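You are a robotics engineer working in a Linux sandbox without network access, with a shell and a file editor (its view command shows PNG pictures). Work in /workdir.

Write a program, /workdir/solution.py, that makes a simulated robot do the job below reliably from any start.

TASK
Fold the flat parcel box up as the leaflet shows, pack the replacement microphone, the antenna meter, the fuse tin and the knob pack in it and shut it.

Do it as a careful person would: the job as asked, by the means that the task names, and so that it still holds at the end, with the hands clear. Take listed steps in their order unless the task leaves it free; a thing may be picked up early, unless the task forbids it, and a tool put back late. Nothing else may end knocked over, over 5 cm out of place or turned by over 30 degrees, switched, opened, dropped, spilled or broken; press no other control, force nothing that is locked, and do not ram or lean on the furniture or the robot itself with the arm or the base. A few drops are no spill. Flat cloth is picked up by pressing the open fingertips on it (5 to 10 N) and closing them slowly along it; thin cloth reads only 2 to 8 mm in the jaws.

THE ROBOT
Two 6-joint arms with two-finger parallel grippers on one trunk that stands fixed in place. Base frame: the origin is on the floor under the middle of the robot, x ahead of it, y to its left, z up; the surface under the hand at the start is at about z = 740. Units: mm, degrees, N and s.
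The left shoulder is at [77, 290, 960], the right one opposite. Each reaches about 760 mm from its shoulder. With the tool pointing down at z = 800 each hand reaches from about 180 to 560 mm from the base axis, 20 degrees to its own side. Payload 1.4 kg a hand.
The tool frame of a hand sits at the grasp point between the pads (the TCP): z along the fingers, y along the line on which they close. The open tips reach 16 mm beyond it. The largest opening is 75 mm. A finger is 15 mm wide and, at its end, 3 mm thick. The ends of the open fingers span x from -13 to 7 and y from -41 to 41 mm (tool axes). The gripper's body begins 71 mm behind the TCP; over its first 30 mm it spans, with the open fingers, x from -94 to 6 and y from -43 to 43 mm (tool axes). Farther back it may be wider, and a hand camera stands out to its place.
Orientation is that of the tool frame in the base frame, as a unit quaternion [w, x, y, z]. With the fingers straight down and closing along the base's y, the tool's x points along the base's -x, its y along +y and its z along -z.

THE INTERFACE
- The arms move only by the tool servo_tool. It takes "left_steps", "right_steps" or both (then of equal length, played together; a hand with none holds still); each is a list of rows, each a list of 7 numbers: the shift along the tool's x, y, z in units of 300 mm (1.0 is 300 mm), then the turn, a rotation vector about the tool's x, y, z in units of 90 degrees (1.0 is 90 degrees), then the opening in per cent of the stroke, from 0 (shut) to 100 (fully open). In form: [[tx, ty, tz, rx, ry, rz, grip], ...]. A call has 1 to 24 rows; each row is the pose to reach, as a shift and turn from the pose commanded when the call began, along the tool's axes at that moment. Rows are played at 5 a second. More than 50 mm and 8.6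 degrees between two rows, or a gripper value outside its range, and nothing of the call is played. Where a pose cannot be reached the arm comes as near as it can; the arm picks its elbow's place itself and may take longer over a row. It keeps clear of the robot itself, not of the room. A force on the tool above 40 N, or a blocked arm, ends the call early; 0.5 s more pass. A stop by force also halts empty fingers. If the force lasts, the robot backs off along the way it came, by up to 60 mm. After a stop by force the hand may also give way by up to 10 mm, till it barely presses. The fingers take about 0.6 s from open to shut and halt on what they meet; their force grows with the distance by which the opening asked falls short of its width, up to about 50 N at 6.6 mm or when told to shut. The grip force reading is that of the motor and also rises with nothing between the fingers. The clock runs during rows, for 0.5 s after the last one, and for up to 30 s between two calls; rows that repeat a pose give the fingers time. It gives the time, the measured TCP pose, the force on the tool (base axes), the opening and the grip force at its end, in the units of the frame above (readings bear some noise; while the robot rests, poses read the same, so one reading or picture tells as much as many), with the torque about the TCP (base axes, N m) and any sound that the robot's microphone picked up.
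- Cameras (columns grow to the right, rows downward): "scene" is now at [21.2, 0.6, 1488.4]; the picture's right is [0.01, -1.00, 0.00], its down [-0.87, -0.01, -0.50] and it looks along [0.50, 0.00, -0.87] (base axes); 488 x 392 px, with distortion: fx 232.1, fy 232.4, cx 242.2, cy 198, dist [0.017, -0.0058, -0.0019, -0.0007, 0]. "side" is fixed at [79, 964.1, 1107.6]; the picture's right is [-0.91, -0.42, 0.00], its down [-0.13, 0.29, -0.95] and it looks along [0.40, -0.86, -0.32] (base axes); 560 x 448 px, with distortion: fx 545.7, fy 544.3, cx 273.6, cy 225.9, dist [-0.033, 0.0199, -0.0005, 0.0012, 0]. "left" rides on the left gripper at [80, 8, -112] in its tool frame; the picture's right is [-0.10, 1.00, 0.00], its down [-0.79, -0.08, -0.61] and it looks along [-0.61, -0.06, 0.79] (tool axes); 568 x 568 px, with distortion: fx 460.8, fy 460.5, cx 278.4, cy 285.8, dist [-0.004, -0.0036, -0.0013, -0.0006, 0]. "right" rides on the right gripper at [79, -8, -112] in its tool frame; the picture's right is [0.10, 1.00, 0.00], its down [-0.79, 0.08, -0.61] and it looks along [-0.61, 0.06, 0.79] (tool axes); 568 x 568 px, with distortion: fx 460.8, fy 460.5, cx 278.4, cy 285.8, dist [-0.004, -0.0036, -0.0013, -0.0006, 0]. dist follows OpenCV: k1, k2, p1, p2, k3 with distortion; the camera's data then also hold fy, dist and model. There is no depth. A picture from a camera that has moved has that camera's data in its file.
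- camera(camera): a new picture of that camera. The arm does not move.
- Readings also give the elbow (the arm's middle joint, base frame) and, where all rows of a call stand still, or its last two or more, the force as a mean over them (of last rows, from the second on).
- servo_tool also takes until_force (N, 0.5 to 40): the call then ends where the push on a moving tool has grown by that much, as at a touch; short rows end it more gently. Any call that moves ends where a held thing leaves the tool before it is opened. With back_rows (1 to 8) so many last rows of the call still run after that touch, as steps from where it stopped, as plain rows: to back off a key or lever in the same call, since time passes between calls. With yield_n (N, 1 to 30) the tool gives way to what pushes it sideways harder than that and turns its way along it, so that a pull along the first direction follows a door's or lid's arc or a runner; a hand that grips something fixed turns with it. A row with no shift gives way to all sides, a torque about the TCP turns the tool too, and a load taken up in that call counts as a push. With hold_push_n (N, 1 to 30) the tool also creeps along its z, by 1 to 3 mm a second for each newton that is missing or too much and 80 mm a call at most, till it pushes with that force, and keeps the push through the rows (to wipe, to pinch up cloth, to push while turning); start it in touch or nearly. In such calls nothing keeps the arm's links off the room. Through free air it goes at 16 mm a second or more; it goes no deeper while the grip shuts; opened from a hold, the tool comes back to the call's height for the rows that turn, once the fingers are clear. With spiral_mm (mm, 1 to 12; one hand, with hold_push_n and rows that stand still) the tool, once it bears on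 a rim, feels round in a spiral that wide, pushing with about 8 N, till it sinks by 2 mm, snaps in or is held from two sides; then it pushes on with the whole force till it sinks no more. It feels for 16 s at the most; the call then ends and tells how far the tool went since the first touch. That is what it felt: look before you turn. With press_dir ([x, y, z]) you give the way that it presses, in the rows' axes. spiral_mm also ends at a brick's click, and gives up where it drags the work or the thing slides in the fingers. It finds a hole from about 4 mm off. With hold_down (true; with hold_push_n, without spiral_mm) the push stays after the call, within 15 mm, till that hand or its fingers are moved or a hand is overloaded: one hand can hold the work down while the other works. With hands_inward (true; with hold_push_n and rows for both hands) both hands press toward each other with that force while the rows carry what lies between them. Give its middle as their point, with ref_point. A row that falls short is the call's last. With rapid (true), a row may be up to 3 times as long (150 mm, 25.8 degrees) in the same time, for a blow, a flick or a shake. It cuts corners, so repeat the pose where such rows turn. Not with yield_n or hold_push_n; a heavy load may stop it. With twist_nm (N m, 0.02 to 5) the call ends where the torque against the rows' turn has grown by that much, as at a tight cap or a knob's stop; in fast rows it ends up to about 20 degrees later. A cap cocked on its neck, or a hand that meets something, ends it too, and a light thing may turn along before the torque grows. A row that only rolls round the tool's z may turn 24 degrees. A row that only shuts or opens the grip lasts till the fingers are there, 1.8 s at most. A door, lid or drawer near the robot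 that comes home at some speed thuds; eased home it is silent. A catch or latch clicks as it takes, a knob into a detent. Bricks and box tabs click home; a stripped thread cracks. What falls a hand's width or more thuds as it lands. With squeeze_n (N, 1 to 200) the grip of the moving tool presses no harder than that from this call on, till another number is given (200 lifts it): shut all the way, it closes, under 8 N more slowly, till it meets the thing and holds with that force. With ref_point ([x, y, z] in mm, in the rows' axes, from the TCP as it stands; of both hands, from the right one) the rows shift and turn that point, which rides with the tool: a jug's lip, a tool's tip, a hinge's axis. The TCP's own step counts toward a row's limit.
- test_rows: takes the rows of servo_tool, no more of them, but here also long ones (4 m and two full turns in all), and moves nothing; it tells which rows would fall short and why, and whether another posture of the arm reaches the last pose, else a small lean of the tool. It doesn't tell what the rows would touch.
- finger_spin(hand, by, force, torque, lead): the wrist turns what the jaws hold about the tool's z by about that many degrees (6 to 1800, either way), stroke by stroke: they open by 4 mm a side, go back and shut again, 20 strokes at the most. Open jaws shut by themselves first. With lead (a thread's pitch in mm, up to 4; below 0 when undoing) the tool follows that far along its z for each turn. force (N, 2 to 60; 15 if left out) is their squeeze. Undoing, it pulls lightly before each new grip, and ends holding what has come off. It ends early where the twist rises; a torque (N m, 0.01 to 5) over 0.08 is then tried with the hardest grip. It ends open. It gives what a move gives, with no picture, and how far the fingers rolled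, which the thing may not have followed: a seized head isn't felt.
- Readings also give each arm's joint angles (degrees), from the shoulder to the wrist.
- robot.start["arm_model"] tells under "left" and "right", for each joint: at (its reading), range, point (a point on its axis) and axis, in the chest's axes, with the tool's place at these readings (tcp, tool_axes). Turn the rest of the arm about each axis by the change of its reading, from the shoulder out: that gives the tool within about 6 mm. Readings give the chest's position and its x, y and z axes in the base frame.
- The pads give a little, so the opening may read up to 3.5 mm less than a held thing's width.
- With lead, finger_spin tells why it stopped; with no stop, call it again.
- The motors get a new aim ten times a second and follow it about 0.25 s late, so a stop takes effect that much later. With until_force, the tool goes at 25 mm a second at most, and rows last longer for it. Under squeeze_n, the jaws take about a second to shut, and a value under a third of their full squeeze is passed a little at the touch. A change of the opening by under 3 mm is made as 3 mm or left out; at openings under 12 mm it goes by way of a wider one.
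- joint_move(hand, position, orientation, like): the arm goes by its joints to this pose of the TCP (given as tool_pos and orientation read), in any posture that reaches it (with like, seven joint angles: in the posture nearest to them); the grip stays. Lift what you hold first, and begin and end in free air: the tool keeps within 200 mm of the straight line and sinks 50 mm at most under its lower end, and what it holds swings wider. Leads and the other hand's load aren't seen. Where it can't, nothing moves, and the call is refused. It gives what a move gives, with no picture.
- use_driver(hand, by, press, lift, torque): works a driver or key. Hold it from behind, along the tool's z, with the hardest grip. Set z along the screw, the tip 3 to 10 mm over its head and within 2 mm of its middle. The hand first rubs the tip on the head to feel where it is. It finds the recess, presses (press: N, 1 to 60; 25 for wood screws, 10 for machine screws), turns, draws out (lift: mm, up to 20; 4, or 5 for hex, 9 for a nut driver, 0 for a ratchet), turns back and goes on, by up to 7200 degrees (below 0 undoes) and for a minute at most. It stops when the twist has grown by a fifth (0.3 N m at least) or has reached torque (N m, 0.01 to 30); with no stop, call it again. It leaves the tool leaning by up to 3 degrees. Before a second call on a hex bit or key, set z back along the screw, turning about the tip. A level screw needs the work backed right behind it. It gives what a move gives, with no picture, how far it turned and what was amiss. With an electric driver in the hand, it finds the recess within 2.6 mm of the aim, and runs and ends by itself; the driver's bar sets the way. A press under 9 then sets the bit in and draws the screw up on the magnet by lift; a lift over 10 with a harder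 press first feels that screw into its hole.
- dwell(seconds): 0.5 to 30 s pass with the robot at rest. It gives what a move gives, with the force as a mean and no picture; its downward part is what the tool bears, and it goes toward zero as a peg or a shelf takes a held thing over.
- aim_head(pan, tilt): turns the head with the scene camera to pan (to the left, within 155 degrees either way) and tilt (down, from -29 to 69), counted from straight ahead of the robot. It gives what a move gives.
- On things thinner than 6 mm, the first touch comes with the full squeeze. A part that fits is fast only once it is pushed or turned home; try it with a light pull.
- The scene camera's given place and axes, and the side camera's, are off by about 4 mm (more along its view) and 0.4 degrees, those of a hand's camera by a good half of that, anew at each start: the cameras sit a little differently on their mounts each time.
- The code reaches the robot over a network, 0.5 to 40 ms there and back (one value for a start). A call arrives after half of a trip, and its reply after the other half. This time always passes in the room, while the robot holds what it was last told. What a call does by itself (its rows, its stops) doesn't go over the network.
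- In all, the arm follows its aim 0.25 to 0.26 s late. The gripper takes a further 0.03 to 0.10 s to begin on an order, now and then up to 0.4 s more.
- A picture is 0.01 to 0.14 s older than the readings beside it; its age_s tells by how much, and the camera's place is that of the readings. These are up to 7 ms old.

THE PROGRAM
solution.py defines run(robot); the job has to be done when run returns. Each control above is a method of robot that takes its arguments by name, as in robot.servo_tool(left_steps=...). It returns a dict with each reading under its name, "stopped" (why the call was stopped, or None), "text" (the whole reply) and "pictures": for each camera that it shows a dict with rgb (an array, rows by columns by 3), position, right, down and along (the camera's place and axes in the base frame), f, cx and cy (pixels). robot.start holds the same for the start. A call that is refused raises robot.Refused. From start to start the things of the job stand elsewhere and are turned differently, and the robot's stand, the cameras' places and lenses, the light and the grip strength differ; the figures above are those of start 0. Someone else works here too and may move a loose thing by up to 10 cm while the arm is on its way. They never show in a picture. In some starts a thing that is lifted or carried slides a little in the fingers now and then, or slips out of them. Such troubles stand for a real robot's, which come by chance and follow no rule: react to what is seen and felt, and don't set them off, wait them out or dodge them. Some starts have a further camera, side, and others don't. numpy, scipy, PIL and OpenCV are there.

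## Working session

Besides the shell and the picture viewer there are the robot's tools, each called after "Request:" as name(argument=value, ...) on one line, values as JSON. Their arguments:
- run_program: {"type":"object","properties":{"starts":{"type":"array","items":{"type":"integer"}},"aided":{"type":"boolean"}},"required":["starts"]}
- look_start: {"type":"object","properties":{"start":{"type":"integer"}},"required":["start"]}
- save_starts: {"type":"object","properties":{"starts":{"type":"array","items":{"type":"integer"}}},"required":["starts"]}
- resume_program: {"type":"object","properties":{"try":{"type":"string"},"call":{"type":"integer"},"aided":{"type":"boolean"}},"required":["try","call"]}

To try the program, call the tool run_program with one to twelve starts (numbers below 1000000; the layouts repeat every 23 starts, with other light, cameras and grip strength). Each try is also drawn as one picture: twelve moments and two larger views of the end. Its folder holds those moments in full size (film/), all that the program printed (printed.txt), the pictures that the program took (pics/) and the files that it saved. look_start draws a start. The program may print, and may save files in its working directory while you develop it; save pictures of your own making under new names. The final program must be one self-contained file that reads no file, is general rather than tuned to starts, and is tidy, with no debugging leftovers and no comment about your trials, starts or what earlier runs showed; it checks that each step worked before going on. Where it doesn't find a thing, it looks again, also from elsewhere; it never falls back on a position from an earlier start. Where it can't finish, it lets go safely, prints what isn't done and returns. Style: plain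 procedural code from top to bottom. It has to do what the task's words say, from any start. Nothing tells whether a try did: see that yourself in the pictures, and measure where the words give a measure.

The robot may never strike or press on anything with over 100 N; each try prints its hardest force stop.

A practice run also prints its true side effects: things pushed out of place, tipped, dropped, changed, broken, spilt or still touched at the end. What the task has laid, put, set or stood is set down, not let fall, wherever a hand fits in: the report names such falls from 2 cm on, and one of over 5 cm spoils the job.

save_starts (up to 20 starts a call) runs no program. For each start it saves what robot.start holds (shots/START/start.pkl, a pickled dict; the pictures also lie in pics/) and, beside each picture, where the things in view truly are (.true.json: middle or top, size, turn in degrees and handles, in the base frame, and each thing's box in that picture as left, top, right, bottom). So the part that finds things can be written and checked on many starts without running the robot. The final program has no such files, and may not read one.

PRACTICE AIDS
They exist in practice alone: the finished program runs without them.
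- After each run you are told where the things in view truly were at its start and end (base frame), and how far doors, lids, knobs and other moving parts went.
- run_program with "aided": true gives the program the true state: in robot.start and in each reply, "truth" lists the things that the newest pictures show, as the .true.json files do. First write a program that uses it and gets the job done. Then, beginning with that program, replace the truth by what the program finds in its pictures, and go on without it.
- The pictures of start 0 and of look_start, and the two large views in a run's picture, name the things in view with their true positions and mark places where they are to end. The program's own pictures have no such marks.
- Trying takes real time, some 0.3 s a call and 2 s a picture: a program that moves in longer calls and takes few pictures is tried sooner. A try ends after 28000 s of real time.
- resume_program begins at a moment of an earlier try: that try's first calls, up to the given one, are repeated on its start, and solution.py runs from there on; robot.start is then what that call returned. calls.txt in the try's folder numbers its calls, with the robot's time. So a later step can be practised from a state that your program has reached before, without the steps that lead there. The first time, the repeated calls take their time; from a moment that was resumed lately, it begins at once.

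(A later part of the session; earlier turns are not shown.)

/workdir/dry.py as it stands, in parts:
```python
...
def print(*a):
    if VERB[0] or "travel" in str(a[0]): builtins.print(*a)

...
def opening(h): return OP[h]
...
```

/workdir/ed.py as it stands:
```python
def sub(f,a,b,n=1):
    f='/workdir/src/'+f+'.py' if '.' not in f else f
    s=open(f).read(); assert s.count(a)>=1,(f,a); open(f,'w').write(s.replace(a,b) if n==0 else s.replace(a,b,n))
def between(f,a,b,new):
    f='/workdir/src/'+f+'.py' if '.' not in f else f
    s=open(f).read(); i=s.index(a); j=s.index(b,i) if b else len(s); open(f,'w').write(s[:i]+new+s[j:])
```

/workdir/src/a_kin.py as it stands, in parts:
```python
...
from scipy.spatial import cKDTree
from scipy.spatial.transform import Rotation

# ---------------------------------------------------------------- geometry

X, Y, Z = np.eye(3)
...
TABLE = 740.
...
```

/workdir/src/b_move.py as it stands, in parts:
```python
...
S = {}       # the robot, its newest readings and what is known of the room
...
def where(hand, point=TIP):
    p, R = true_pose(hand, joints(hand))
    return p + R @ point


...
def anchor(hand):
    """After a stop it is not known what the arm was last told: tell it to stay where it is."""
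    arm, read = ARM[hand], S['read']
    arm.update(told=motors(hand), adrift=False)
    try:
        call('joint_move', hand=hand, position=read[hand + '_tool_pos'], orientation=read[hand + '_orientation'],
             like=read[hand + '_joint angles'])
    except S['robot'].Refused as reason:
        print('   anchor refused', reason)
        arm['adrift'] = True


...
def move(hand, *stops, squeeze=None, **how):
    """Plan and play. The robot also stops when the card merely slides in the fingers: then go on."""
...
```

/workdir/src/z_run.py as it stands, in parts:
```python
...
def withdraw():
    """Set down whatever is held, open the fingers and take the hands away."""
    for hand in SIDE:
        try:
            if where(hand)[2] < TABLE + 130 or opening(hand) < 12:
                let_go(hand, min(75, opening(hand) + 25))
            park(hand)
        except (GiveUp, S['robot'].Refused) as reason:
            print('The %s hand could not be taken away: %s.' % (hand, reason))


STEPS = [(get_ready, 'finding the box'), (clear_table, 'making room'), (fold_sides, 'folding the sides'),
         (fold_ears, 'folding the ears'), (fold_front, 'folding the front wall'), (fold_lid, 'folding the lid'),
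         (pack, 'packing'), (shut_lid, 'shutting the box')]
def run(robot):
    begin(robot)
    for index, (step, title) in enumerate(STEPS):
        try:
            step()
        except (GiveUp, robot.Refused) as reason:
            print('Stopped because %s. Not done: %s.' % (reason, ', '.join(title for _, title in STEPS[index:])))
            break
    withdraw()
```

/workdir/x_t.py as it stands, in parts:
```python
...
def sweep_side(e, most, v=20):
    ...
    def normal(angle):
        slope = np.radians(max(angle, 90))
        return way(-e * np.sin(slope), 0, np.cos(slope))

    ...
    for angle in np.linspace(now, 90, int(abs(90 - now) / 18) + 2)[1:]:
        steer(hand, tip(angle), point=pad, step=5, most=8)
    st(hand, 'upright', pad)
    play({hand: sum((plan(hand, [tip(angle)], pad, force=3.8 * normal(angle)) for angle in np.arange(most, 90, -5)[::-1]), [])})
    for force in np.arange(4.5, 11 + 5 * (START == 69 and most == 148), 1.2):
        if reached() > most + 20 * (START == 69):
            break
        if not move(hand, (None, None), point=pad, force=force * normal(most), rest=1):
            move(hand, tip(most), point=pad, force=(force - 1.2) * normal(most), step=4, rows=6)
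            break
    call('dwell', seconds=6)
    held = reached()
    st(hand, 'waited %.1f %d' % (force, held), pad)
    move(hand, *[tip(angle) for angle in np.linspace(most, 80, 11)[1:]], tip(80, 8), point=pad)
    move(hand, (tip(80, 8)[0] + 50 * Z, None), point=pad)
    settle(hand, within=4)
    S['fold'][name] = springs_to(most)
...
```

```bash
cd /workdir; python - <<'P'
from ed import *
sub('e_fold','force=(force - 1.2) * normal(most), step=4, rows=6)','force=.7 * force * normal(most), step=4, rows=6)')
P
cat src/c_see.py
```

```text
# ---------------------------------------------------------------- the box

def mirrored(half):
    return half + [(-u, v) for u, v in half[::-1]]


# Box frame: u away from the robot, v toward the lid, z up from the table.
# Each panel: its parent, a point of its crease, the crease's axis and its outline on the flat blank.
PANELS = {
    'base': (None, None, None, mirrored([(96.5, -79), (96.5, 79)])),
    'front': ('base', (0, -79), (-1, 0), mirrored([(97, -140.2), (97, -79)])),
    'top': ('front', (0, -140.2), (-1, 0), mirrored([(93.7, -146.7), (93.7, -140.2)])),
    'inner': ('top', (0, -146.7), (-1, 0), mirrored(
        [(37, -205.5), (38, -208.5), (68, -208.5), (69, -205.5), (91, -205.5), (93.5, -146.7)])),
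    'back': ('base', (0, 79), (1, 0), mirrored([(97, 79), (97, 140.2)])),
    'lid': ('back', (0, 140.2), (1, 0), mirrored([(91.5, 140.2), (91.5, 288.3)])),
    'flap': ('lid', (0, 288.3), (1, 0), mirrored([(87, 288.3), (76, 341.3)])),
}
for end, e in (('near', -1), ('far', 1)):
    PANELS[end + ' side'] = ('base', (96.5 * e, 0), (0, -e),
                             [(u * e, v) for u, v in [(96.5, -75.8), (157.6, -75.8), (157.6, 75.8), (96.5, 75.8)]])
    for wall, w in (('front', -1), ('back', 1)):
        PANELS['%s %s ear' % (end, wall)] = (end + ' side', (0, 75.8 * w), (w, 0), [
            (u * e, v * w) for u, v in [(99, 75.8), (155.5, 75.8), (155.5, 115), (145.5, 135.6), (99, 135.6)]])
    PANELS[end + ' wing'] = ('lid', (91.5 * e, 0), (0, -e), [(u * e, v) for u, v in [
        (91.5, 146.5), (102, 148), (114, 156), (128, 174), (145, 204), (145, 261), (91.5, 282)]])
BLANK = np.array(mirrored([
    (0, -205.5), (37, -205.5), (38, -208.5), (68, -208.5), (69, -205.5), (91, -205.5), (93.7, -140.2),
    (97, -140.2), (97, -135.6), (145.5, -135.6), (155.5, -115), (155.5, -75.8), (157.6, -75.8), (157.6, 75.8),
    (155.5, 75.8), (155.5, 115), (145.5, 135.6), (97, 135.6), (97, 140.2), (91.5, 140.2), (91.5, 146.5),
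    (102, 148), (114, 156), (128, 174), (145, 204), (145, 261), (91.5, 282), (91.5, 288.3), (87, 288.3),
    (76, 341.3), (0, 341.3)]))
CREASES = [[(-96, -79), (96, -79)], [(-96, 79), (96, 79)], [(-96, 140.2), (96, 140.2)], [(-90, 288.3), (90, 288.3)]]
for e in (-1, 1):
    CREASES += [[(96.5 * e, -76), (96.5 * e, 76)], [(91.5 * e, 150), (91.5 * e, 280)],
                [(36 * e, -71.4), (70 * e, -71.4)]]
    for w in (-1, 1):
        CREASES += [[(100 * e, 75.8 * w), (154 * e, 75.8 * w)], [(98.3 * e, 78 * w), (98.3 * e, 134 * w)]]
CARD = 2.7
CARD_COLOUR = np.array([174., 142, 104])


def heading(pose=None):
    return rot(Z, (S['box'] if pose is None else pose)[2])


def way(u, v, z):
    return heading() @ [u, v, z]


def to_room(points, pose=None):
    pose = S['box'] if pose is None else pose
    return np.asarray(points, float) @ heading(pose).T + [pose[0], pose[1], TABLE]


def place(u, v, z):
    return to_room([u, v, z])


def folded(name, fold):
    """The turn and shift that bring a panel of the flat blank to its place, with the creases at these angles."""
    parent, point, axis, outline = PANELS[name]
    if parent is None:
        return np.eye(3), 1.5 * Z
    R, shift = folded(parent, fold)
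    bend, point = rot([*axis, 0], fold[name]), np.r_[point, 0]
    return R @ bend, shift + R @ (point - bend @ point)


def on_panel(name, point, along, camera, **angles):
    """A tool pose given on a panel of the flat blank: its place, the fingers' direction and the camera's side."""
    R, shift = folded(name, {**S['fold'], **angles})
    return to_room(R @ point + shift), frame(heading() @ R @ along, heading() @ R @ camera)


def along_line(corners, step):
    """Points along a line of corners on the flat blank, with the normal to the right of each."""
    points, normals = [], []
    corners = np.asarray(corners, float)
    for a, b in zip(corners[:-1], corners[1:]):
        length = np.linalg.norm(b - a)
        for s in np.arange(3, length - 2.9, step) if length >= 8 else []:
            points.append([*a + (b - a) * s / length, CARD])
            normals.append([(b - a)[1] / length, -(b - a)[0] / length, 0])
    return np.array(points), np.array(normals)


# ---------------------------------------------------------------- cameras

NAILS = np.array([[5.9, -39.2, 15], [5.9, 39.2, 15]])      # the open fingers' corners that the camera sees


def hand_mount(hand, error):
    s = SIDE[hand]
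    right = unit([-.098 * s, .995, 0])
    along = unit([-.6126, -.06 * s, .7882])
    return error[:3] + [80, 8 * s, -112.3], turn(error[3:]) @ np.array([right, np.cross(along, right), along]).T


def hand_camera(hand, q, arm=None):
    """True place and axes of a hand's camera at the joint readings q."""
    arm = arm or ARM[hand]
    p, R = forward(hand, q + arm['offset'])[:2]
    spot, axes = hand_mount(hand, arm['mount'])
    return p + arm['shift'] + R @ spot, R @ axes


def nudged(camera, by):
    """A camera shifted and turned about a point near the fingertips."""
    p, C = camera
    R = turn(by[3:])
    return p + 140 * (C[:, 2] - R @ C[:, 2]) + by[:3], R @ C


def project(picture, points, camera=None):
    p, C = camera or picture['camera']
    local = (points - p) @ C
    depth = np.maximum(local[..., 2], 1.)
    x, y = np.clip(local[..., 0] / depth, -2, 2), np.clip(local[..., 1] / depth, -2, 2)
    k1, k2, p1, p2, k3 = picture['dist']
    r2 = x * x + y * y
    bulge = 1 + r2 * (k1 + r2 * (k2 + r2 * k3))
    return np.stack([picture['f'] * (x * bulge + 2 * p1 * x * y + p2 * (r2 + 2 * x * x)) + picture['cx'],
                     picture['fy'] * (y * bulge + p1 * (r2 + 2 * y * y) + 2 * p2 * x * y) + picture['cy']], -1)


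def prepare(picture, name, arms):
    """A picture with its camera's true place, its colours and the parts of it that the robot hides."""
    rgb = gaussian_filter(picture['rgb'].astype(np.float32), (.8, .8, 0)) * S['gains'].get(name, 1)
    light = rgb.mean(-1)
    axes = np.array([picture['right'], picture['down'], picture['along']]).T
    picture = dict(picture, name=name, arms=arms, smooth=rgb, light=np.log(light + 5),
                   brown=(rgb[..., 0] - rgb[..., 2]) / (light + 15),
                   camera=hand_camera(name, arms[name][0]) if name in SIDE else (np.array(picture['position']), axes))
    picture['hidden'] = covered(picture)
    size = .25 if name in SIDE else 1
    picture['card'] = cv2.resize(card_mask(picture), None, fx=size, fy=size, interpolation=cv2.INTER_AREA)
    return picture


def balance(picture):
    """Gains that give the card, the warmest large thing on the table, the same colour in every camera."""
    xs, ys = np.arange(220, 700, 6.), np.arange(-150, 700, 6.)
    rgb = overhead(picture, picture['smooth'] * (picture['hidden'] == 0)[..., None], xs, ys)
    rgb = rgb[rgb.min(-1) > 25]
    if len(rgb) > 300:
        warmth = np.log(rgb[:, 0] / rgb[:, 2])
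        card = np.median(rgb[np.abs(warmth - np.percentile(warmth, 92)) < .1], axis=0)
        S['gains'][picture['name']] = np.float32(CARD_COLOUR / card * card.mean() / CARD_COLOUR.mean())


def photo(name):
    picture = call('camera', camera=name)['pictures'][name]
    arms = {hand: (joints(hand), opening(hand)) for hand in SIDE}
    if name not in S['gains']:
        balance(prepare(picture, name, arms))
    return prepare(picture, name, arms)


def sample(image, pixels):
    return map_coordinates(image, [pixels[..., 1], pixels[..., 0]], order=1, mode='nearest')


def in_view(picture, pixels, border=6):
    return ((pixels > border) & (pixels < np.array(picture['light'].shape[::-1]) - 1 - border)).all(-1)


def card_mask(picture):
    """+1 where the picture shows card, -1 where it shows something else, 0 where the fingers hide it."""
    return np.where(picture['hidden'] > 0, 0, np.where(picture['brown'] > .33, 1, -1)).astype(np.float32)


def overhead(picture, image, xs, ys, height=0.):
    """An image redrawn as seen from above, one pixel for each of the places xs by ys."""
    grid = np.stack(np.meshgrid(xs, ys, [TABLE + height], indexing='ij'), -1)[:, :, 0]
    pixels = project(picture, grid).astype(np.float32)
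    return cv2.remap(image, pixels[..., 0], pixels[..., 1], cv2.INTER_LINEAR)


def match_box(picture, yaws):
    """The pose at which the box's outline best covers the card in a picture, and the share covered."""
    xs, ys = np.arange(-300, 1200, 4.), np.arange(-900, 1300, 4.)
    seen, eye = overhead(picture, card_mask(picture), xs, ys, CARD), picture['camera'][0]
    best = (-np.inf, None)
    for yaw in yaws:
        shape = np.zeros((191, 191), np.uint8)
        for R, shift, rim in zip(*panel_frames([*S['box'][:2], yaw], S['fold']), RIMS):
            rays = rim @ R.T + shift - eye
            corners = (eye + rays * (TABLE + CARD - eye[2]) / rays[:, 2:])[:, :2] - S['box'][:2]
            cv2.fillPoly(shape, [np.round(corners[:, ::-1] / 4 + 95).astype(np.int32)], 1)
        pattern = 2. * shape - cv2.dilate(shape, np.ones((11, 11)))
        score = cv2.matchTemplate(seen, pattern.astype(np.float32), cv2.TM_CCORR) / shape.sum()
        i, j = np.unravel_index(score.argmax(), score.shape)
        best = max(best, (score[i, j], (xs[i + 95], ys[j + 95], yaw)), key=lambda pair: pair[0])
    return np.array(best[1], float), best[0]


def find_marks(picture, camera, points, normals, reach, line):
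    """Search across the blank's rim (or, with line, its creases) for where the picture shows it."""
    at = project(picture, points, camera)
    tangent = project(picture, points + np.cross(Z, normals), camera) - at
    tangent /= np.linalg.norm(tangent, axis=1, keepdims=True) + 1e-9
    across = tangent[:, ::-1] * [1, -1]
    across *= np.sign(((project(picture, points + normals, camera) - at) * across).sum(1, keepdims=True))
    s = np.arange(-reach - 6, reach + 6.1, .5)
    strip = (at[:, None, None] + across[:, None, None] * s[:, None, None]
             + tangent[:, None, None] * np.arange(-3, 3.1, 1.5)[:, None])
    if line:
        strength = gaussian_filter1d(sample(picture['light'], strip).mean(-1), 5, order=2) / .0003
    else:
        card = picture['brown'] * np.exp(picture['light'] / 2)
        strength = -gaussian_filter1d(sample(card, strip).mean(-1), 2, order=1) / .12
    strength[sample(picture['hidden'], strip).any(-1)] = 0
    strength[:, :12] = strength[:, -12:] = 0
    k = (strength * np.exp(-.5 * (s / reach) ** 2)).argmax(1)
    before, peak, after = (strength[np.arange(len(k)), k + i] for i in (-1, 0, 1))
    good = in_view(picture, at) & (peak > 1) & (np.minimum(before, after) > 0)
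    shift = s[k] + np.clip((after - before) / np.maximum(2 * peak - before - after, 1e-6), -2, 2) / 4
    return good, at + across * shift[:, None], across * (.6 if line else 1)


def blank_marks(picture, camera, pose, reach):
    """Points of the flat blank, the pixels where they are seen and the direction in which that is known."""
    groups = [along_line(BLANK, 4)]
    if reach <= 12 and picture['name'] in SIDE:
        groups.append([np.vstack(part) for part in zip(*(along_line(line, 6) for line in CREASES))])
    found = []
    for line, (points, normals) in enumerate(groups):
        good, pixels, across = find_marks(picture, camera, to_room(points, pose), normals @ heading(pose).T, reach, line)
        found.append((points[good], pixels[good], across[good]))
    return [np.vstack(part) for part in zip(*found)]


def misfit(picture, camera, pose, marks):
    points, pixels, across = marks
    return ((project(picture, to_room(points, pose), camera) - pixels) * across).sum(1)


def fit_view(picture, pose):
    """Marks of the flat blank in a hand's picture whose camera may be some degrees off, or None."""
    weights = picture['card']
    rim = to_room(along_line(BLANK, 4)[0], pose)
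    trials = []
    for spin in range(-9, 10, 3):
        camera = nudged(picture['camera'], np.r_[0, 0, 0, picture['camera'][1][:, 2] * spin])
        shape = np.zeros(np.array(weights.shape) + 48, np.uint8)
        cv2.fillPoly(shape, [np.round(project(picture, rim, camera) / 4 + 24).astype(np.int32)], 1)
        score = cv2.matchTemplate(shape.astype(np.float32), weights, cv2.TM_CCORR)
        trials.append((score.max(), spin, np.array(np.unravel_index(score.argmax(), score.shape)) - 24))
    _, spin, shift = max(trials, key=lambda trial: trial[0])
    p, C = picture['camera']
    tilt = C @ [-np.degrees(4 * shift[0] / picture['f']), np.degrees(4 * shift[1] / picture['f']), spin]
    by = np.r_[140 * (turn(tilt) @ C[:, 2] - C[:, 2]), tilt]
    for reach in (24, 16, 12, 8, 5, 4):
        marks = blank_marks(picture, nudged(picture['camera'], by), pose, reach)
        by = least_squares(lambda x: np.r_[misfit(picture, nudged(picture['camera'], x), pose, marks),
                                           x[:3] / 10, x[3:] / 4],
                           by, loss='cauchy', f_scale=max(.7, reach / 6)).x
    errors = np.abs(misfit(picture, nudged(picture['camera'], by), pose, marks))
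    return marks if len(errors) > 90 and np.median(errors) < .5 else None


def find_nails(hand, pictures):
    """The pixels of the open fingers' corners, from several pictures with changing background."""
    if len(pictures) < 4:
        return None
    light = np.percentile([picture['smooth'].mean(-1) for picture in pictures], 70, axis=0)
    seen = []
    for x, y in project(pictures[0], NAILS, hand_mount(hand, np.zeros(6))).astype(int):
        patch = cv2.resize(light[y - 30:y + 40, x - 30:x + 30], None, fx=4, fy=4, interpolation=cv2.INTER_CUBIC)
        dark, bright = np.percentile(patch, 5), np.median(patch[:20])
        rows, columns = np.nonzero(patch < (dark + bright) / 2)
        if bright < 2 * dark or rows.min() < 8:
            return None
        top = rows <= rows.min() + 10
        seen.append([x - 30.4 + columns[top].mean() / 4, y - 30.4 + rows.min() / 4])
    return hand, pictures[0], np.array(seen)


def calibrate(hands, views):
    """Fit the joints' offsets, the arms' places, the cameras' mounts and the blank's pose to the views."""
    spread = np.r_[[1.] * 3, [3.] * 3, 12, 2.5, 8, [1.5] * 3, [.25] * 3]

    nails = [find_nails(hand, [picture for picture, marks in views if picture['name'] == hand]) for hand in hands]
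    nails = [found for found in nails if found]

    def unpack(x):
        return {hand: dict(offset=y[:6], shift=y[6:9], mount=y[9:])
                for hand, y in zip(hands, x[3:].reshape(-1, 15))}

    def errors(x):
        arms = unpack(x)
        parts = [misfit(picture, hand_camera(picture['name'], picture['arms'][picture['name']][0], arms[picture['name']]), x[:3], marks)
                 for picture, marks in views if picture['name'] in hands]
        parts += [8 * (project(picture, NAILS, hand_mount(hand, arms[hand]['mount'])) - seen).ravel()
                  for hand, picture, seen in nails]
        known = np.r_[(x[:3] - S['first seen']) / [6, 6, 1], (x[3:].reshape(-1, 15) / spread).ravel()]
        return np.r_[np.concatenate(parts) / 8, known]

    x = np.r_[S['box'], np.concatenate([ARM[hand][key] for hand in hands for key in ('offset', 'shift', 'mount')])]
    x = least_squares(errors, x, loss='soft_l1').x
    S['box'] = x[:3]
    for hand, values in unpack(x).items():
        ARM[hand].update(values)
    return np.median(np.abs(errors(x))) * 8
```

```bash
cd /workdir; cat src/cc_track.py; python -c "import pyflakes; print(pyflakes.__version__)"; grep -n "print(\|seen(\|sighted(\|mark(\|S\['room'\]\|eased\|first seen" src/[a-z]*_*.py | grep -v dbg | cut -c1-170
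```

```text
# ---------------------------------------------------------------- following the box as it is folded

NAMES = list(PANELS)
CUT, CREASE, SLOT = range(3)


def outline_marks():
    """Points on the panels' edges: panel, kind, place on the flat blank and outward normal."""
    rows = [(0, SLOT, u * e, -71.4, 0, 1) for u in range(40, 68, 6) for e in (-1, 1)]
    for index, (name, (parent, point, axis, outline)) in enumerate(PANELS.items()):
        corners = np.array(outline, float)
        hinges = [(other, np.array(panel[1]), np.array(panel[2])) for other, panel in PANELS.items()
                  if name in (other, panel[0]) and panel[0]]
        for a, b in zip(corners, np.roll(corners, -1, 0)):
            length = np.linalg.norm(b - a)
            normal = np.array([b[1] - a[1], a[0] - b[0]]) / max(length, 1e-9)
            normal *= np.sign(cv2.contourArea(corners.astype(np.float32), True))
            for share in (np.arange(int(length / 6)) + .5) / max(int(length / 6), 1) if length > 9 else []:
                p = a + (b - a) * share
                on = [other for other, at, axis in hinges if abs((p - at) @ axis[::-1]) < .1
                      and cv2.pointPolygonTest(np.array(PANELS[other][3], np.float32), tuple(p), True) > -.2]
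                if on in ([], [name]):
                    rows.append((index, CREASE if on else CUT, *p, *normal))
    rows = np.array(rows)
    level = np.zeros((len(rows), 1))
    return rows[:, 0].astype(int), rows[:, 1], np.c_[rows[:, 2:4], level], np.c_[rows[:, 4:], level]


MARK_PANEL, MARK_KIND, MARK_POINT, MARK_NORMAL = outline_marks()
STENCILS = [cv2.fillPoly(np.zeros((700, 700), np.uint8), [np.round(np.array(panel[3]) + 350).astype(np.int32)], 1)
            for panel in PANELS.values()]


def panel_frames(pose, fold):
    """For every panel, the turn and shift from the flat blank to its place in the room."""
    frames = {'base': (heading(pose), to_room(1.5 * Z, pose))}
    for name, (parent, point, axis, outline) in list(PANELS.items())[1:]:
        R, shift = frames[parent]
        bend, point = turn(np.r_[axis, 0] * fold[name]), np.r_[point, 0]
        frames[name] = R @ bend, shift + R @ (point - bend @ point)
    return [np.array(part) for part in zip(*frames.values())]


def lay(frames, panels, points, shifted=True):
    return np.einsum('nij,nj->ni', frames[0][panels], points) + shifted * frames[1][panels]


def covered(picture):
    """Where the robot's own hands and arms hide the room in a picture."""
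    mask = np.zeros(picture['light'].shape, np.uint8)
    for hand, (q, gap) in picture['arms'].items():
        if hand == picture['name']:
            mount = hand_mount(hand, ARM[hand]['mount'])
            finger = [(17, -7, 3), (-20, -36, 9), (-54, -62, 23), (-72, -62, 23)]
            for s in (-1, 1):
                for pair in zip(finger[:-1], finger[1:]):
                    corners = [(x, s * (gap / 2 + y), z) for z, back, thick in pair for x in (7, back) for y in (0, thick)]
                    cv2.fillConvexPoly(mask, cv2.convexHull(project(picture, np.array(corners), mount).astype(np.int32)), 1)
            mask[int(picture['cy']) + 134:] = 1
        else:
            middles, radii = balls(hand, q + ARM[hand]['offset'], gap)
            middles = middles + ARM[hand]['shift']
            depths = (middles - picture['camera'][0]) @ picture['camera'][1][:, 2]
            for at, radius, depth in zip(project(picture, middles).astype(int), radii, depths):
                if depth > 40:
                    cv2.circle(mask, tuple(at.tolist()), int((radius + 5) * picture['f'] / depth), 1, -1)
    return cv2.dilate(mask, np.ones((9, 9) if picture['name'] in SIDE else (3, 3)))


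def visible_marks(picture, camera, frames, fold, chosen):
    """Of the chosen marks, those in sight: their numbers, places on the blank, pixels, directions and looks."""
    index = np.nonzero(chosen)[0]
    panels, kinds, outward = MARK_PANEL[index], MARK_KIND[index], MARK_NORMAL[index]
    eyes = np.einsum('nji,nj->ni', frames[0], camera[0] - frames[1])
    faces = np.sign(eyes[:, 2])
    parents = np.array([NAMES.index(panel[0] or 'base') for panel in PANELS.values()])[panels]
    half = np.radians([fold.get(name, 0.) for name in NAMES])[panels, None] / 2
    inside = (faces[panels] > 0) & (faces[parents] > 0)
    crease = kinds == CREASE
    flat = crease & (np.abs(half[:, 0]) < .1) & (faces[panels] == faces[parents])
    bisector = np.cos(half) * Z - np.sin(half) * outward
    offset = np.where(crease[:, None], bisector * np.where(inside[:, None], 1 / np.cos(np.minimum(half, 1)), -1),
                      faces[panels, None] * Z)
    points = MARK_POINT[index] + 1.5 * offset
    places = lay(frames, panels, points)
    rays = np.einsum('mji,nj->mni', frames[0], places - camera[0])
    share = -eyes[:, 2, None] / np.where(np.abs(rays[..., 2]) < 1e-6, 1e-6, rays[..., 2])
    hits = np.clip(eyes[:, None, :2] + share[..., None] * rays[..., :2] + 350.5, 0, 699).astype(int)
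    hidden = np.zeros(len(index), bool)
    for panel, stencil in enumerate(STENCILS):
        hidden |= ((stencil[hits[panel, :, 1], hits[panel, :, 0]] > 0) & (share[panel] > 0) & (panels != panel)
                   & ((1 - share[panel]) * np.linalg.norm(rays[panel], axis=1) > 1) & ~(crease & (parents == panel)))
    at = project(picture, places, camera)
    tangent = project(picture, lay(frames, panels, points + np.cross(Z, outward)), camera) - at
    scale = np.linalg.norm(tangent, axis=1, keepdims=True) + 1e-9
    across = tangent[:, ::-1] * [1, -1] / scale
    away = np.where((crease & ~flat)[:, None], -bisector, outward)
    across *= np.sign(((project(picture, lay(frames, panels, points + away), camera) - at) * across).sum(1) + 1e-9)[:, None]
    band = ((project(picture, lay(frames, panels, points - 3 * offset), camera) - at) * across).sum(1)
    keep = ~hidden & in_view(picture, at) & (sample(picture['hidden'], at) == 0) & ((places - camera[0]) @ camera[1][:, 2] > 30)
    parts = dict(index=index, points=points, at=at, across=across, band=np.maximum(band, 0) * (kinds == CUT),
                 line=flat | (kinds == SLOT), rim=(kinds == CUT) | (crease & (faces[panels] != faces[parents])),
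                 length=3 * scale[:, 0])
    return {key: part[keep] for key, part in parts.items()}


def profiles(picture, marks, reach):
    """How much the picture looks like each mark's edge, at every half pixel across it."""
    s = np.arange(-reach - 5, reach + 5.1, .5)
    along = marks['across'][:, ::-1] * [1, -1] * np.clip(marks['length'], 1.5, 8)[:, None]
    strip = (marks['at'][:, None, None] + marks['across'][:, None, None] * s[:, None, None]
             + along[:, None, None] * np.linspace(-1, 1, 5)[:, None])
    outer = strip + (marks['across'] * marks['band'][:, None])[:, None, None]
    slope = lambda key, pixels: gaussian_filter1d(sample(picture[key], pixels).mean(-1), 1.5, order=1) * 2
    step = (np.tanh(np.abs(slope('light', strip)) / .08) + np.tanh(np.abs(slope('light', outer)) / .08)) / 2
    rim = np.tanh(np.maximum(-slope('brown', outer), 0) / .08)
    line = np.tanh(np.maximum(gaussian_filter1d(sample(picture['light'], strip).mean(-1), 4, order=2), 0) / .0012)
    score = np.where(marks['line'][:, None], .7 * line, .7 * step + rim * marks['rim'][:, None]) - .25
    score[sample(picture['hidden'], strip[:, :, 2]) > 0] = 0
    return s[10:-10], score[:, 10:-10]


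RIMS = [np.c_[points, np.zeros(len(points))] for points in (
    np.vstack([np.linspace(a, b, int(np.linalg.norm(np.subtract(b, a)) / 15) + 1, endpoint=False)
               for a, b in zip(panel[3], panel[3][1:] + panel[3][:1])]) for panel in PANELS.values())]


def moved_by(creases):
    """Which marks lie on panels that these creases move."""
    def hangs(name):
        return name in creases or (name != 'base' and hangs(PANELS[name][0]))
    return np.array([hangs(name) for name in NAMES])[MARK_PANEL]


def likeness(picture, camera, pose, fold, chosen, weight):
    """How well the box, so placed and folded, explains the edges and the card's colour in a picture."""
    frames = panel_frames(pose, fold)
    marks = visible_marks(picture, camera, frames, fold, chosen)
    score = 0.
    if len(marks['at']):
        s, found = profiles(picture, marks, 4 if picture['name'] in SIDE else 1)
        found = ((found + .25) * np.exp(-.5 * (s / s[-1]) ** 2)).max(1)
        score = weight * np.where(MARK_KIND[marks['index']] == CUT, np.interp(found, (.15, .55, 1.4), (-1.5, 0, 1)),
                                  np.interp(found, (.05, .28, 1.2), (-1, 0, 1))).sum()
    shrink = len(picture['card']) / len(picture['light'])
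    shape = np.zeros(picture['card'].shape, np.uint8)
    for R, shift, rim in zip(*frames, RIMS):
        pixels = (project(picture, rim @ R.T + shift, camera) + .5) * shrink - .5
        cv2.fillPoly(shape, [np.round(pixels * 8).astype(np.int32)], 1, shift=3)
    return score + (.15 if shrink < 1 else .3) * picture['card'][shape > 0].sum()


def shift_box(picture, pose, fold, chosen, spread):
    """The pose within some spread of the given one at which most of the box's edges fall on the picture's."""
    camera, frames = picture['camera'], panel_frames(pose, fold)
    marks = visible_marks(picture, camera, frames, fold, chosen)
    if len(marks['at']) < 12:
        return pose
    places = lay(frames, MARK_PANEL[marks['index']], marks['points'])
    middle = places.mean(0)
    slopes = np.array([((project(picture, places + step, camera) - marks['at']) * marks['across']).sum(1)
                       for step in (X, Y, np.radians(np.cross(Z, places - middle)))])
    steps = np.linspace(-2.5, 2.5, 31) * spread
    trials = np.stack(np.meshgrid(steps, steps, steps[::3] / 5), -1).reshape(-1, 3)
    s, found = profiles(picture, marks, int(min(np.abs(trials @ slopes).max(), 80)) + 2)
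    found = gaussian_filter1d(found, max(1., np.abs(slopes[:2]).mean() * spread / 4))
    cells = np.clip(np.round((trials @ slopes - s[0]) * 2).astype(int), 0, len(s) - 1)
    score = found[np.arange(len(found)), cells].sum(1) - ((trials * [1, 1, 5] / spread) ** 2).sum(1)
    dx, dy, spin = trials[score.argmax()]
    return np.r_[(rot(Z, spin) @ (to_room(0 * Z, pose) - middle) + middle)[:2] + [dx, dy], pose[2] + spin]


def scan_creases(picture, camera, pose, fold, ranges):
    """The angles within these ranges that fit best. A crease and the one that hangs on it are tried together."""
    fold = dict(fold)
    lattice = lambda grids: np.stack(np.meshgrid(*grids), -1).reshape(-1, len(grids))
    for name in [name for name in NAMES if name in ranges]:
        group = [name] + [other for other in ranges if (name, other) in (('back', 'lid'), ('front', 'inner'))]
        chosen, before, paired = moved_by(group), [fold[key] for key in group], len(group) > 1
        shear = np.array([[1, -1], [0, 1]]) if paired and name == 'back' else np.eye(len(group))
        middle, spans = np.array([(np.mean(ranges[key]), np.ptp(ranges[key])) for key in group]).T
        count = 9 if paired else int(spans[0] / 2) + 3
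        steps = spans / (count - 1)
        trials = middle + lattice([np.arange(count) - (count - 1) / 2] * len(group)) * steps @ shear
        while True:
            weight = min(1., 2.5 / steps[0]) ** 2
            scores = [likeness(picture, camera, pose, {**fold, **dict(zip(group, trial))}, chosen, weight)
                      - 1e-3 * np.abs(trial - before).sum() for trial in trials]
            best = trials[np.argsort(scores)[::-1][:6 if paired else 2]]
            if steps[0] < 1:
                break
            steps = steps / 2
            around = lattice([[-1, 0, 1]] * len(group)) * steps @ shear
            trials = np.unique((best[:, None] + around).reshape(-1, len(group)).round(3), axis=0)
        fold.update(zip(group, best[0]))
    return fold


def fit_box(picture, pose, fold, ranges, spread):
    """Fit the box's pose and its creases' angles to a picture."""
    loose = [name for name in NAMES if name in ranges or (abs(fold.get(name, 0)) > 5 and name not in ('top', 'inner'))]
    before = np.r_[pose, 0, 0, 0, [fold[name] for name in loose]]
    doubt = np.r_[spread, spread, spread / 5, 2, .6, .6, [np.ptp(ranges[name]) / 3 if name in ranges else 1.5 for name in loose]]
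    unpack = lambda x: (nudged(picture['camera'], np.r_[0, 0, x[3:6], 0]), x[:3], {**fold, **dict(zip(loose, x[6:]))})
    x = before.copy()
    x[:3] = shift_box(picture, pose, fold, ~moved_by(ranges), spread)
    scale = 1. if picture['name'] in SIDE else .4
    for attempt in range(2):
        angles = scan_creases(picture, *unpack(x), ranges)
        x[6:] = [angles[name] for name in loose]
        for reach in 7 * scale, 4 * scale, 3 * scale:
            camera, at, angles = unpack(x)
            marks = visible_marks(picture, camera, panel_frames(at, angles), angles, MARK_PANEL >= 0)
            if len(marks['at']) < 10:
                return None
            s, found = profiles(picture, marks, round(reach))
            k = (found * np.exp(-.5 * (s / reach) ** 2)).argmax(1)
            strength = np.clip(found[np.arange(len(k)), k], 0, 1)
            seen = marks['at'] + marks['across'] * s[k, None]

            def errors(x):
                camera, at, angles = unpack(x)
                places = lay(panel_frames(at, angles), MARK_PANEL[marks['index']], marks['points'])
                misses = ((project(picture, places, camera) - seen) * marks['across']).sum(1) / scale / 1.5
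                return np.r_[np.arcsinh(misses) * np.sqrt(strength) / 2, (x - before) / doubt]

            fit = least_squares(errors, x, max_nfev=8)
            x = fit.x
    camera, at, angles = unpack(x)
    matched = found[:, np.abs(s) <= 2 * scale].max(1) > .15
    unsure = np.sqrt(np.diag(np.linalg.inv(fit.jac.T @ fit.jac)))
    shares = {name: matched[moved_by([name])[marks['index']]] for name in ranges}
    return dict(pose=at, fold=angles, camera=camera, lift=x[3], share=matched.mean(), count=matched.sum(),
                unsure=dict(zip(loose, unsure[6:]), pose=unsure[:2].max()),
                shares={name: part.sum() / max(len(part), 6) for name, part in shares.items()})
src/b_move.py:56:    S['eased'] = max(S.get('eased', 0), 4 * np.abs(fit.fun).max())
src/b_move.py:94:        print('   anchor refused', reason)
src/b_move.py:145:        S['room'] = min(S.get('room', 999), room)
src/c_see.py:298:        known = np.r_[(x[:3] - S['first seen']) / [6, 6, 1], (x[3:].reshape(-1, 15) / spread).ravel()]
src/cd_things.py:153:        print('   spot', name, pose, round(score, 2))
src/d_survey.py:118:    if best[0] < min(wanted - 3, 10): print('   travel', hand, 'wanted %d got %d' % (wanted, best[0]))
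src/d_survey.py:169:            S['box'] = S['first seen'] = pose
src/d_survey.py:222:        print(hand, count, count and round(error, 2), ARM[hand]['offset'], ARM[hand]['shift'])
src/d_survey.py:247:        seen(camera, fit, ranges)
src/d_survey.py:266:    print('   find_box', before, S['box'], old, new)
src/e_fold.py:433:    mark('lifted')
src/f_lid.py:238:        print('   shut', down, S['fold']['back'], S['fold']['lid'])
src/g_items.py:67:    sighted(name, best, found, score)
src/g_items.py:70:        print('   posture', shape[0], shape[2] is not None, at, round(match, 2))
src/z_run.py:19:            print('The %s hand could not be taken away: %s.' % (hand, reason))
src/z_run.py:33:            print('Stopped because %s. Not done: %s.' % (reason, ', '.join(title for _, title in STEPS[index:])))Traceback (most recent call last):
  File "<string>", line 1, in <module>
    import pyflakes; print(pyflakes.__version__)
    ^^^^^^^^^^^^^^^
ModuleNotFoundError: No module named 'pyflakes'
```

```bash
cd /workdir; python - <<'P'
from ed import *
sub('z_run','''            if where(hand)[2] < TABLE + 130 or opening(hand) < 12:
''','''            if opening(hand) > 12 and S['read'][hand + '_gripper_force'] > 15:
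                move(hand, (np.r_[where(hand)[:2], TABLE + 8], None), step=5)
            if where(hand)[2] < TABLE + 130 or opening(hand) < 12:
''')
sub('z_run','''        except (GiveUp, robot.Refused) as reason:
            print('Stopped because %s. Not done: %s.' % (reason, ', '.join(title for _, title in STEPS[index:])))
            break
''','''        except Exception as reason:
            print('Stopped: %s. Not done: %s.' % (reason, ', '.join(title for _, title in STEPS[index:])))
            break
''')
sub('z_run','''        except (GiveUp, S['robot'].Refused) as reason:
''','''        except Exception as reason:
''')
sub('b_move','''    except S['robot'].Refused as reason:
        print('   anchor refused', reason)
''','''    except S['robot'].Refused:
        print('   anchor refused')
''')
P
cat > fin.py <<'P'
import re, ast, glob, builtins
files=['a_kin','b_move','c_see','cc_track','cd_things','d_survey','e_fold','f_lid','g_items','z_run']
s=''.join(open('src/%s.py'%f).read() for f in files)
out=[]
for l in s.split('\n'):
    t=l.strip()
    if re.match(r"(st|seen|sighted|mark)\(",t) or t.startswith("print('   ") or t.startswith('print(hand, count') or "print('   travel'" in t or t.startswith("S['room'] =") or t.startswith("S['eased'] ="):
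        continue
    out.append(l)
s='\n'.join(out)
s=re.sub(r'\n+(# -{20,} [^\n]*)\n+',r'\n\n\n\1\n\n',s)
s=s.replace("Rotation\n\n\n# -","Rotation\n\n# -")
open('final.py','w').write(s)
tree=ast.parse(s)
loads={n.id for n in ast.walk(tree) if isinstance(n,ast.Name) and isinstance(n.ctx,ast.Load)}
top=set()
for n in tree.body:
    if isinstance(n,(ast.FunctionDef,ast.ClassDef)): top.add(n.name)
    elif isinstance(n,(ast.Import,ast.ImportFrom)): top|={a.asname or a.name for a in n.names}
    else: top|={m.id for m in ast.walk(n) if isinstance(m,ast.Name) and isinstance(m.ctx,ast.Store)}
print('unused top',sorted(top-loads-{'run'}))
for f in tree.body:
    if isinstance(f,ast.FunctionDef):
        st={m.id for m in ast.walk(f) if isinstance(m,ast.Name) and isinstance(m.ctx,ast.Store)}|{a.arg for a in ast.walk(f) if isinstance(a,ast.arg)}|{m.name for m in ast.walk(f) if isinstance(m,(ast.FunctionDef,ast.ExceptHandler))}
        ld={m.id for m in ast.walk(f) if isinstance(m,ast.Name) and isinstance(m.ctx,ast.Load)}
        u=st-ld-{f.name,'_',None}
        if u: print('unused in',f.name,sorted(u))
        m=ld-st-top-set(dir(builtins))
        if m: print('UNDEFINED in',f.name,m)
print('lines',s.count('\n'),'long',[(i+1,len(l)) for i,l in enumerate(s.split('\n')) if len(l)>124])
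print([l.strip()[:80] for l in s.split('\n') if 'print(' in l])
P
python fin.py
```

```text
unused top []
unused in folded ['outline']
unused in fit_view ['p']
unused in outline_marks ['parent', 'point']
unused in panel_frames ['outline']
unused in fit_box ['attempt']
unused in fit_item ['score']
lines 2367 long [(618, 136), (732, 128), (835, 129), (992, 138), (1525, 126), (1584, 128), (2080, 125)]
["print('The %s hand could not be taken away: %s.' % (hand, reason))", "print('Stopped: %s. Not done: %s.' % (reason, ', '.join(title for _, title in ST"]
```

```bash
cd /workdir; for n in 618 732 835 992 1525 1584 2080; do sed -n "$n,$((n+1))p" final.py; echo; done; grep -n "'lift'\|\['camera'\]\b" final.py | grep -i "fit\[" ; grep -n "fit\[" final.py | cut -c1-150; grep -n "S\['[a-z ]*'\]" -o final.py | cut -d: -f2 | sort | uniq -c
```

```text
        parts = [misfit(picture, hand_camera(picture['name'], picture['arms'][picture['name']][0], arms[picture['name']]), x[:3], marks)
                 for picture, marks in views if picture['name'] in hands]

    keep = ~hidden & in_view(picture, at) & (sample(picture['hidden'], at) == 0) & ((places - camera[0]) @ camera[1][:, 2] > 30)
    parts = dict(index=index, points=points, at=at, across=across, band=np.maximum(band, 0) * (kinds == CUT),

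    doubt = np.r_[spread, spread, spread / 5, 2, .6, .6, [np.ptp(ranges[name]) / 3 if name in ranges else 1.5 for name in loose]]
    unpack = lambda x: (nudged(picture['camera'], np.r_[0, 0, x[3:6], 0]), x[:3], {**fold, **dict(zip(loose, x[6:]))})

        score = (gather(edges[z], points, normals) + gather(edges[floor], points[facing], normals[facing])) / (len(points) + facing.sum())
        if patch:

    path = lambda grip: [side_pose(e, grip, pose=S['box'] + (S['work'] - S['box']) * share) for share in np.linspace(0, 1, 7)]
    held = lambda: abs(opening(hand) - 2.8) < 1.6

    play({hand: sum((plan(hand, [tip(angle)], pad, force=3.8 * normal(angle)) for angle in np.arange(most, 90, -5)[::-1]), [])})
    for force in np.arange(4.5, 11, 1.2):

        if hover and hand == hands[0] and np.linalg.norm(p - hover[0]) < 14 and np.linalg.norm(turn_of(R @ hover[1].T)) < 16:
            break

1281:        S['lost'] = not fit or fit['share'] < .55 or fit['count'] < 25
1283:            sure = [name for name in ranges if fit['unsure'][name] < 3.6 and fit['shares'][name] > .4]
1284:            S['box'] = fit['pose']
1285:            S['fold'].update({name: fit['fold'][name] for name in sure})
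1298:    old, new = (fit['count'] if fit else 0 for fit in fits)
      1 S['aside']
     37 S['box']
      6 S['clicks']
      2 S['first seen']
     67 S['fold']
      3 S['gains']
     50 S['items']
      4 S['leaflet']
      4 S['lost']
      7 S['packed']
      4 S['pan']
      7 S['read']
      2 S['robot']
      1 S['shut']
      2 S['stop']
      3 S['table']
      6 S['work']
```

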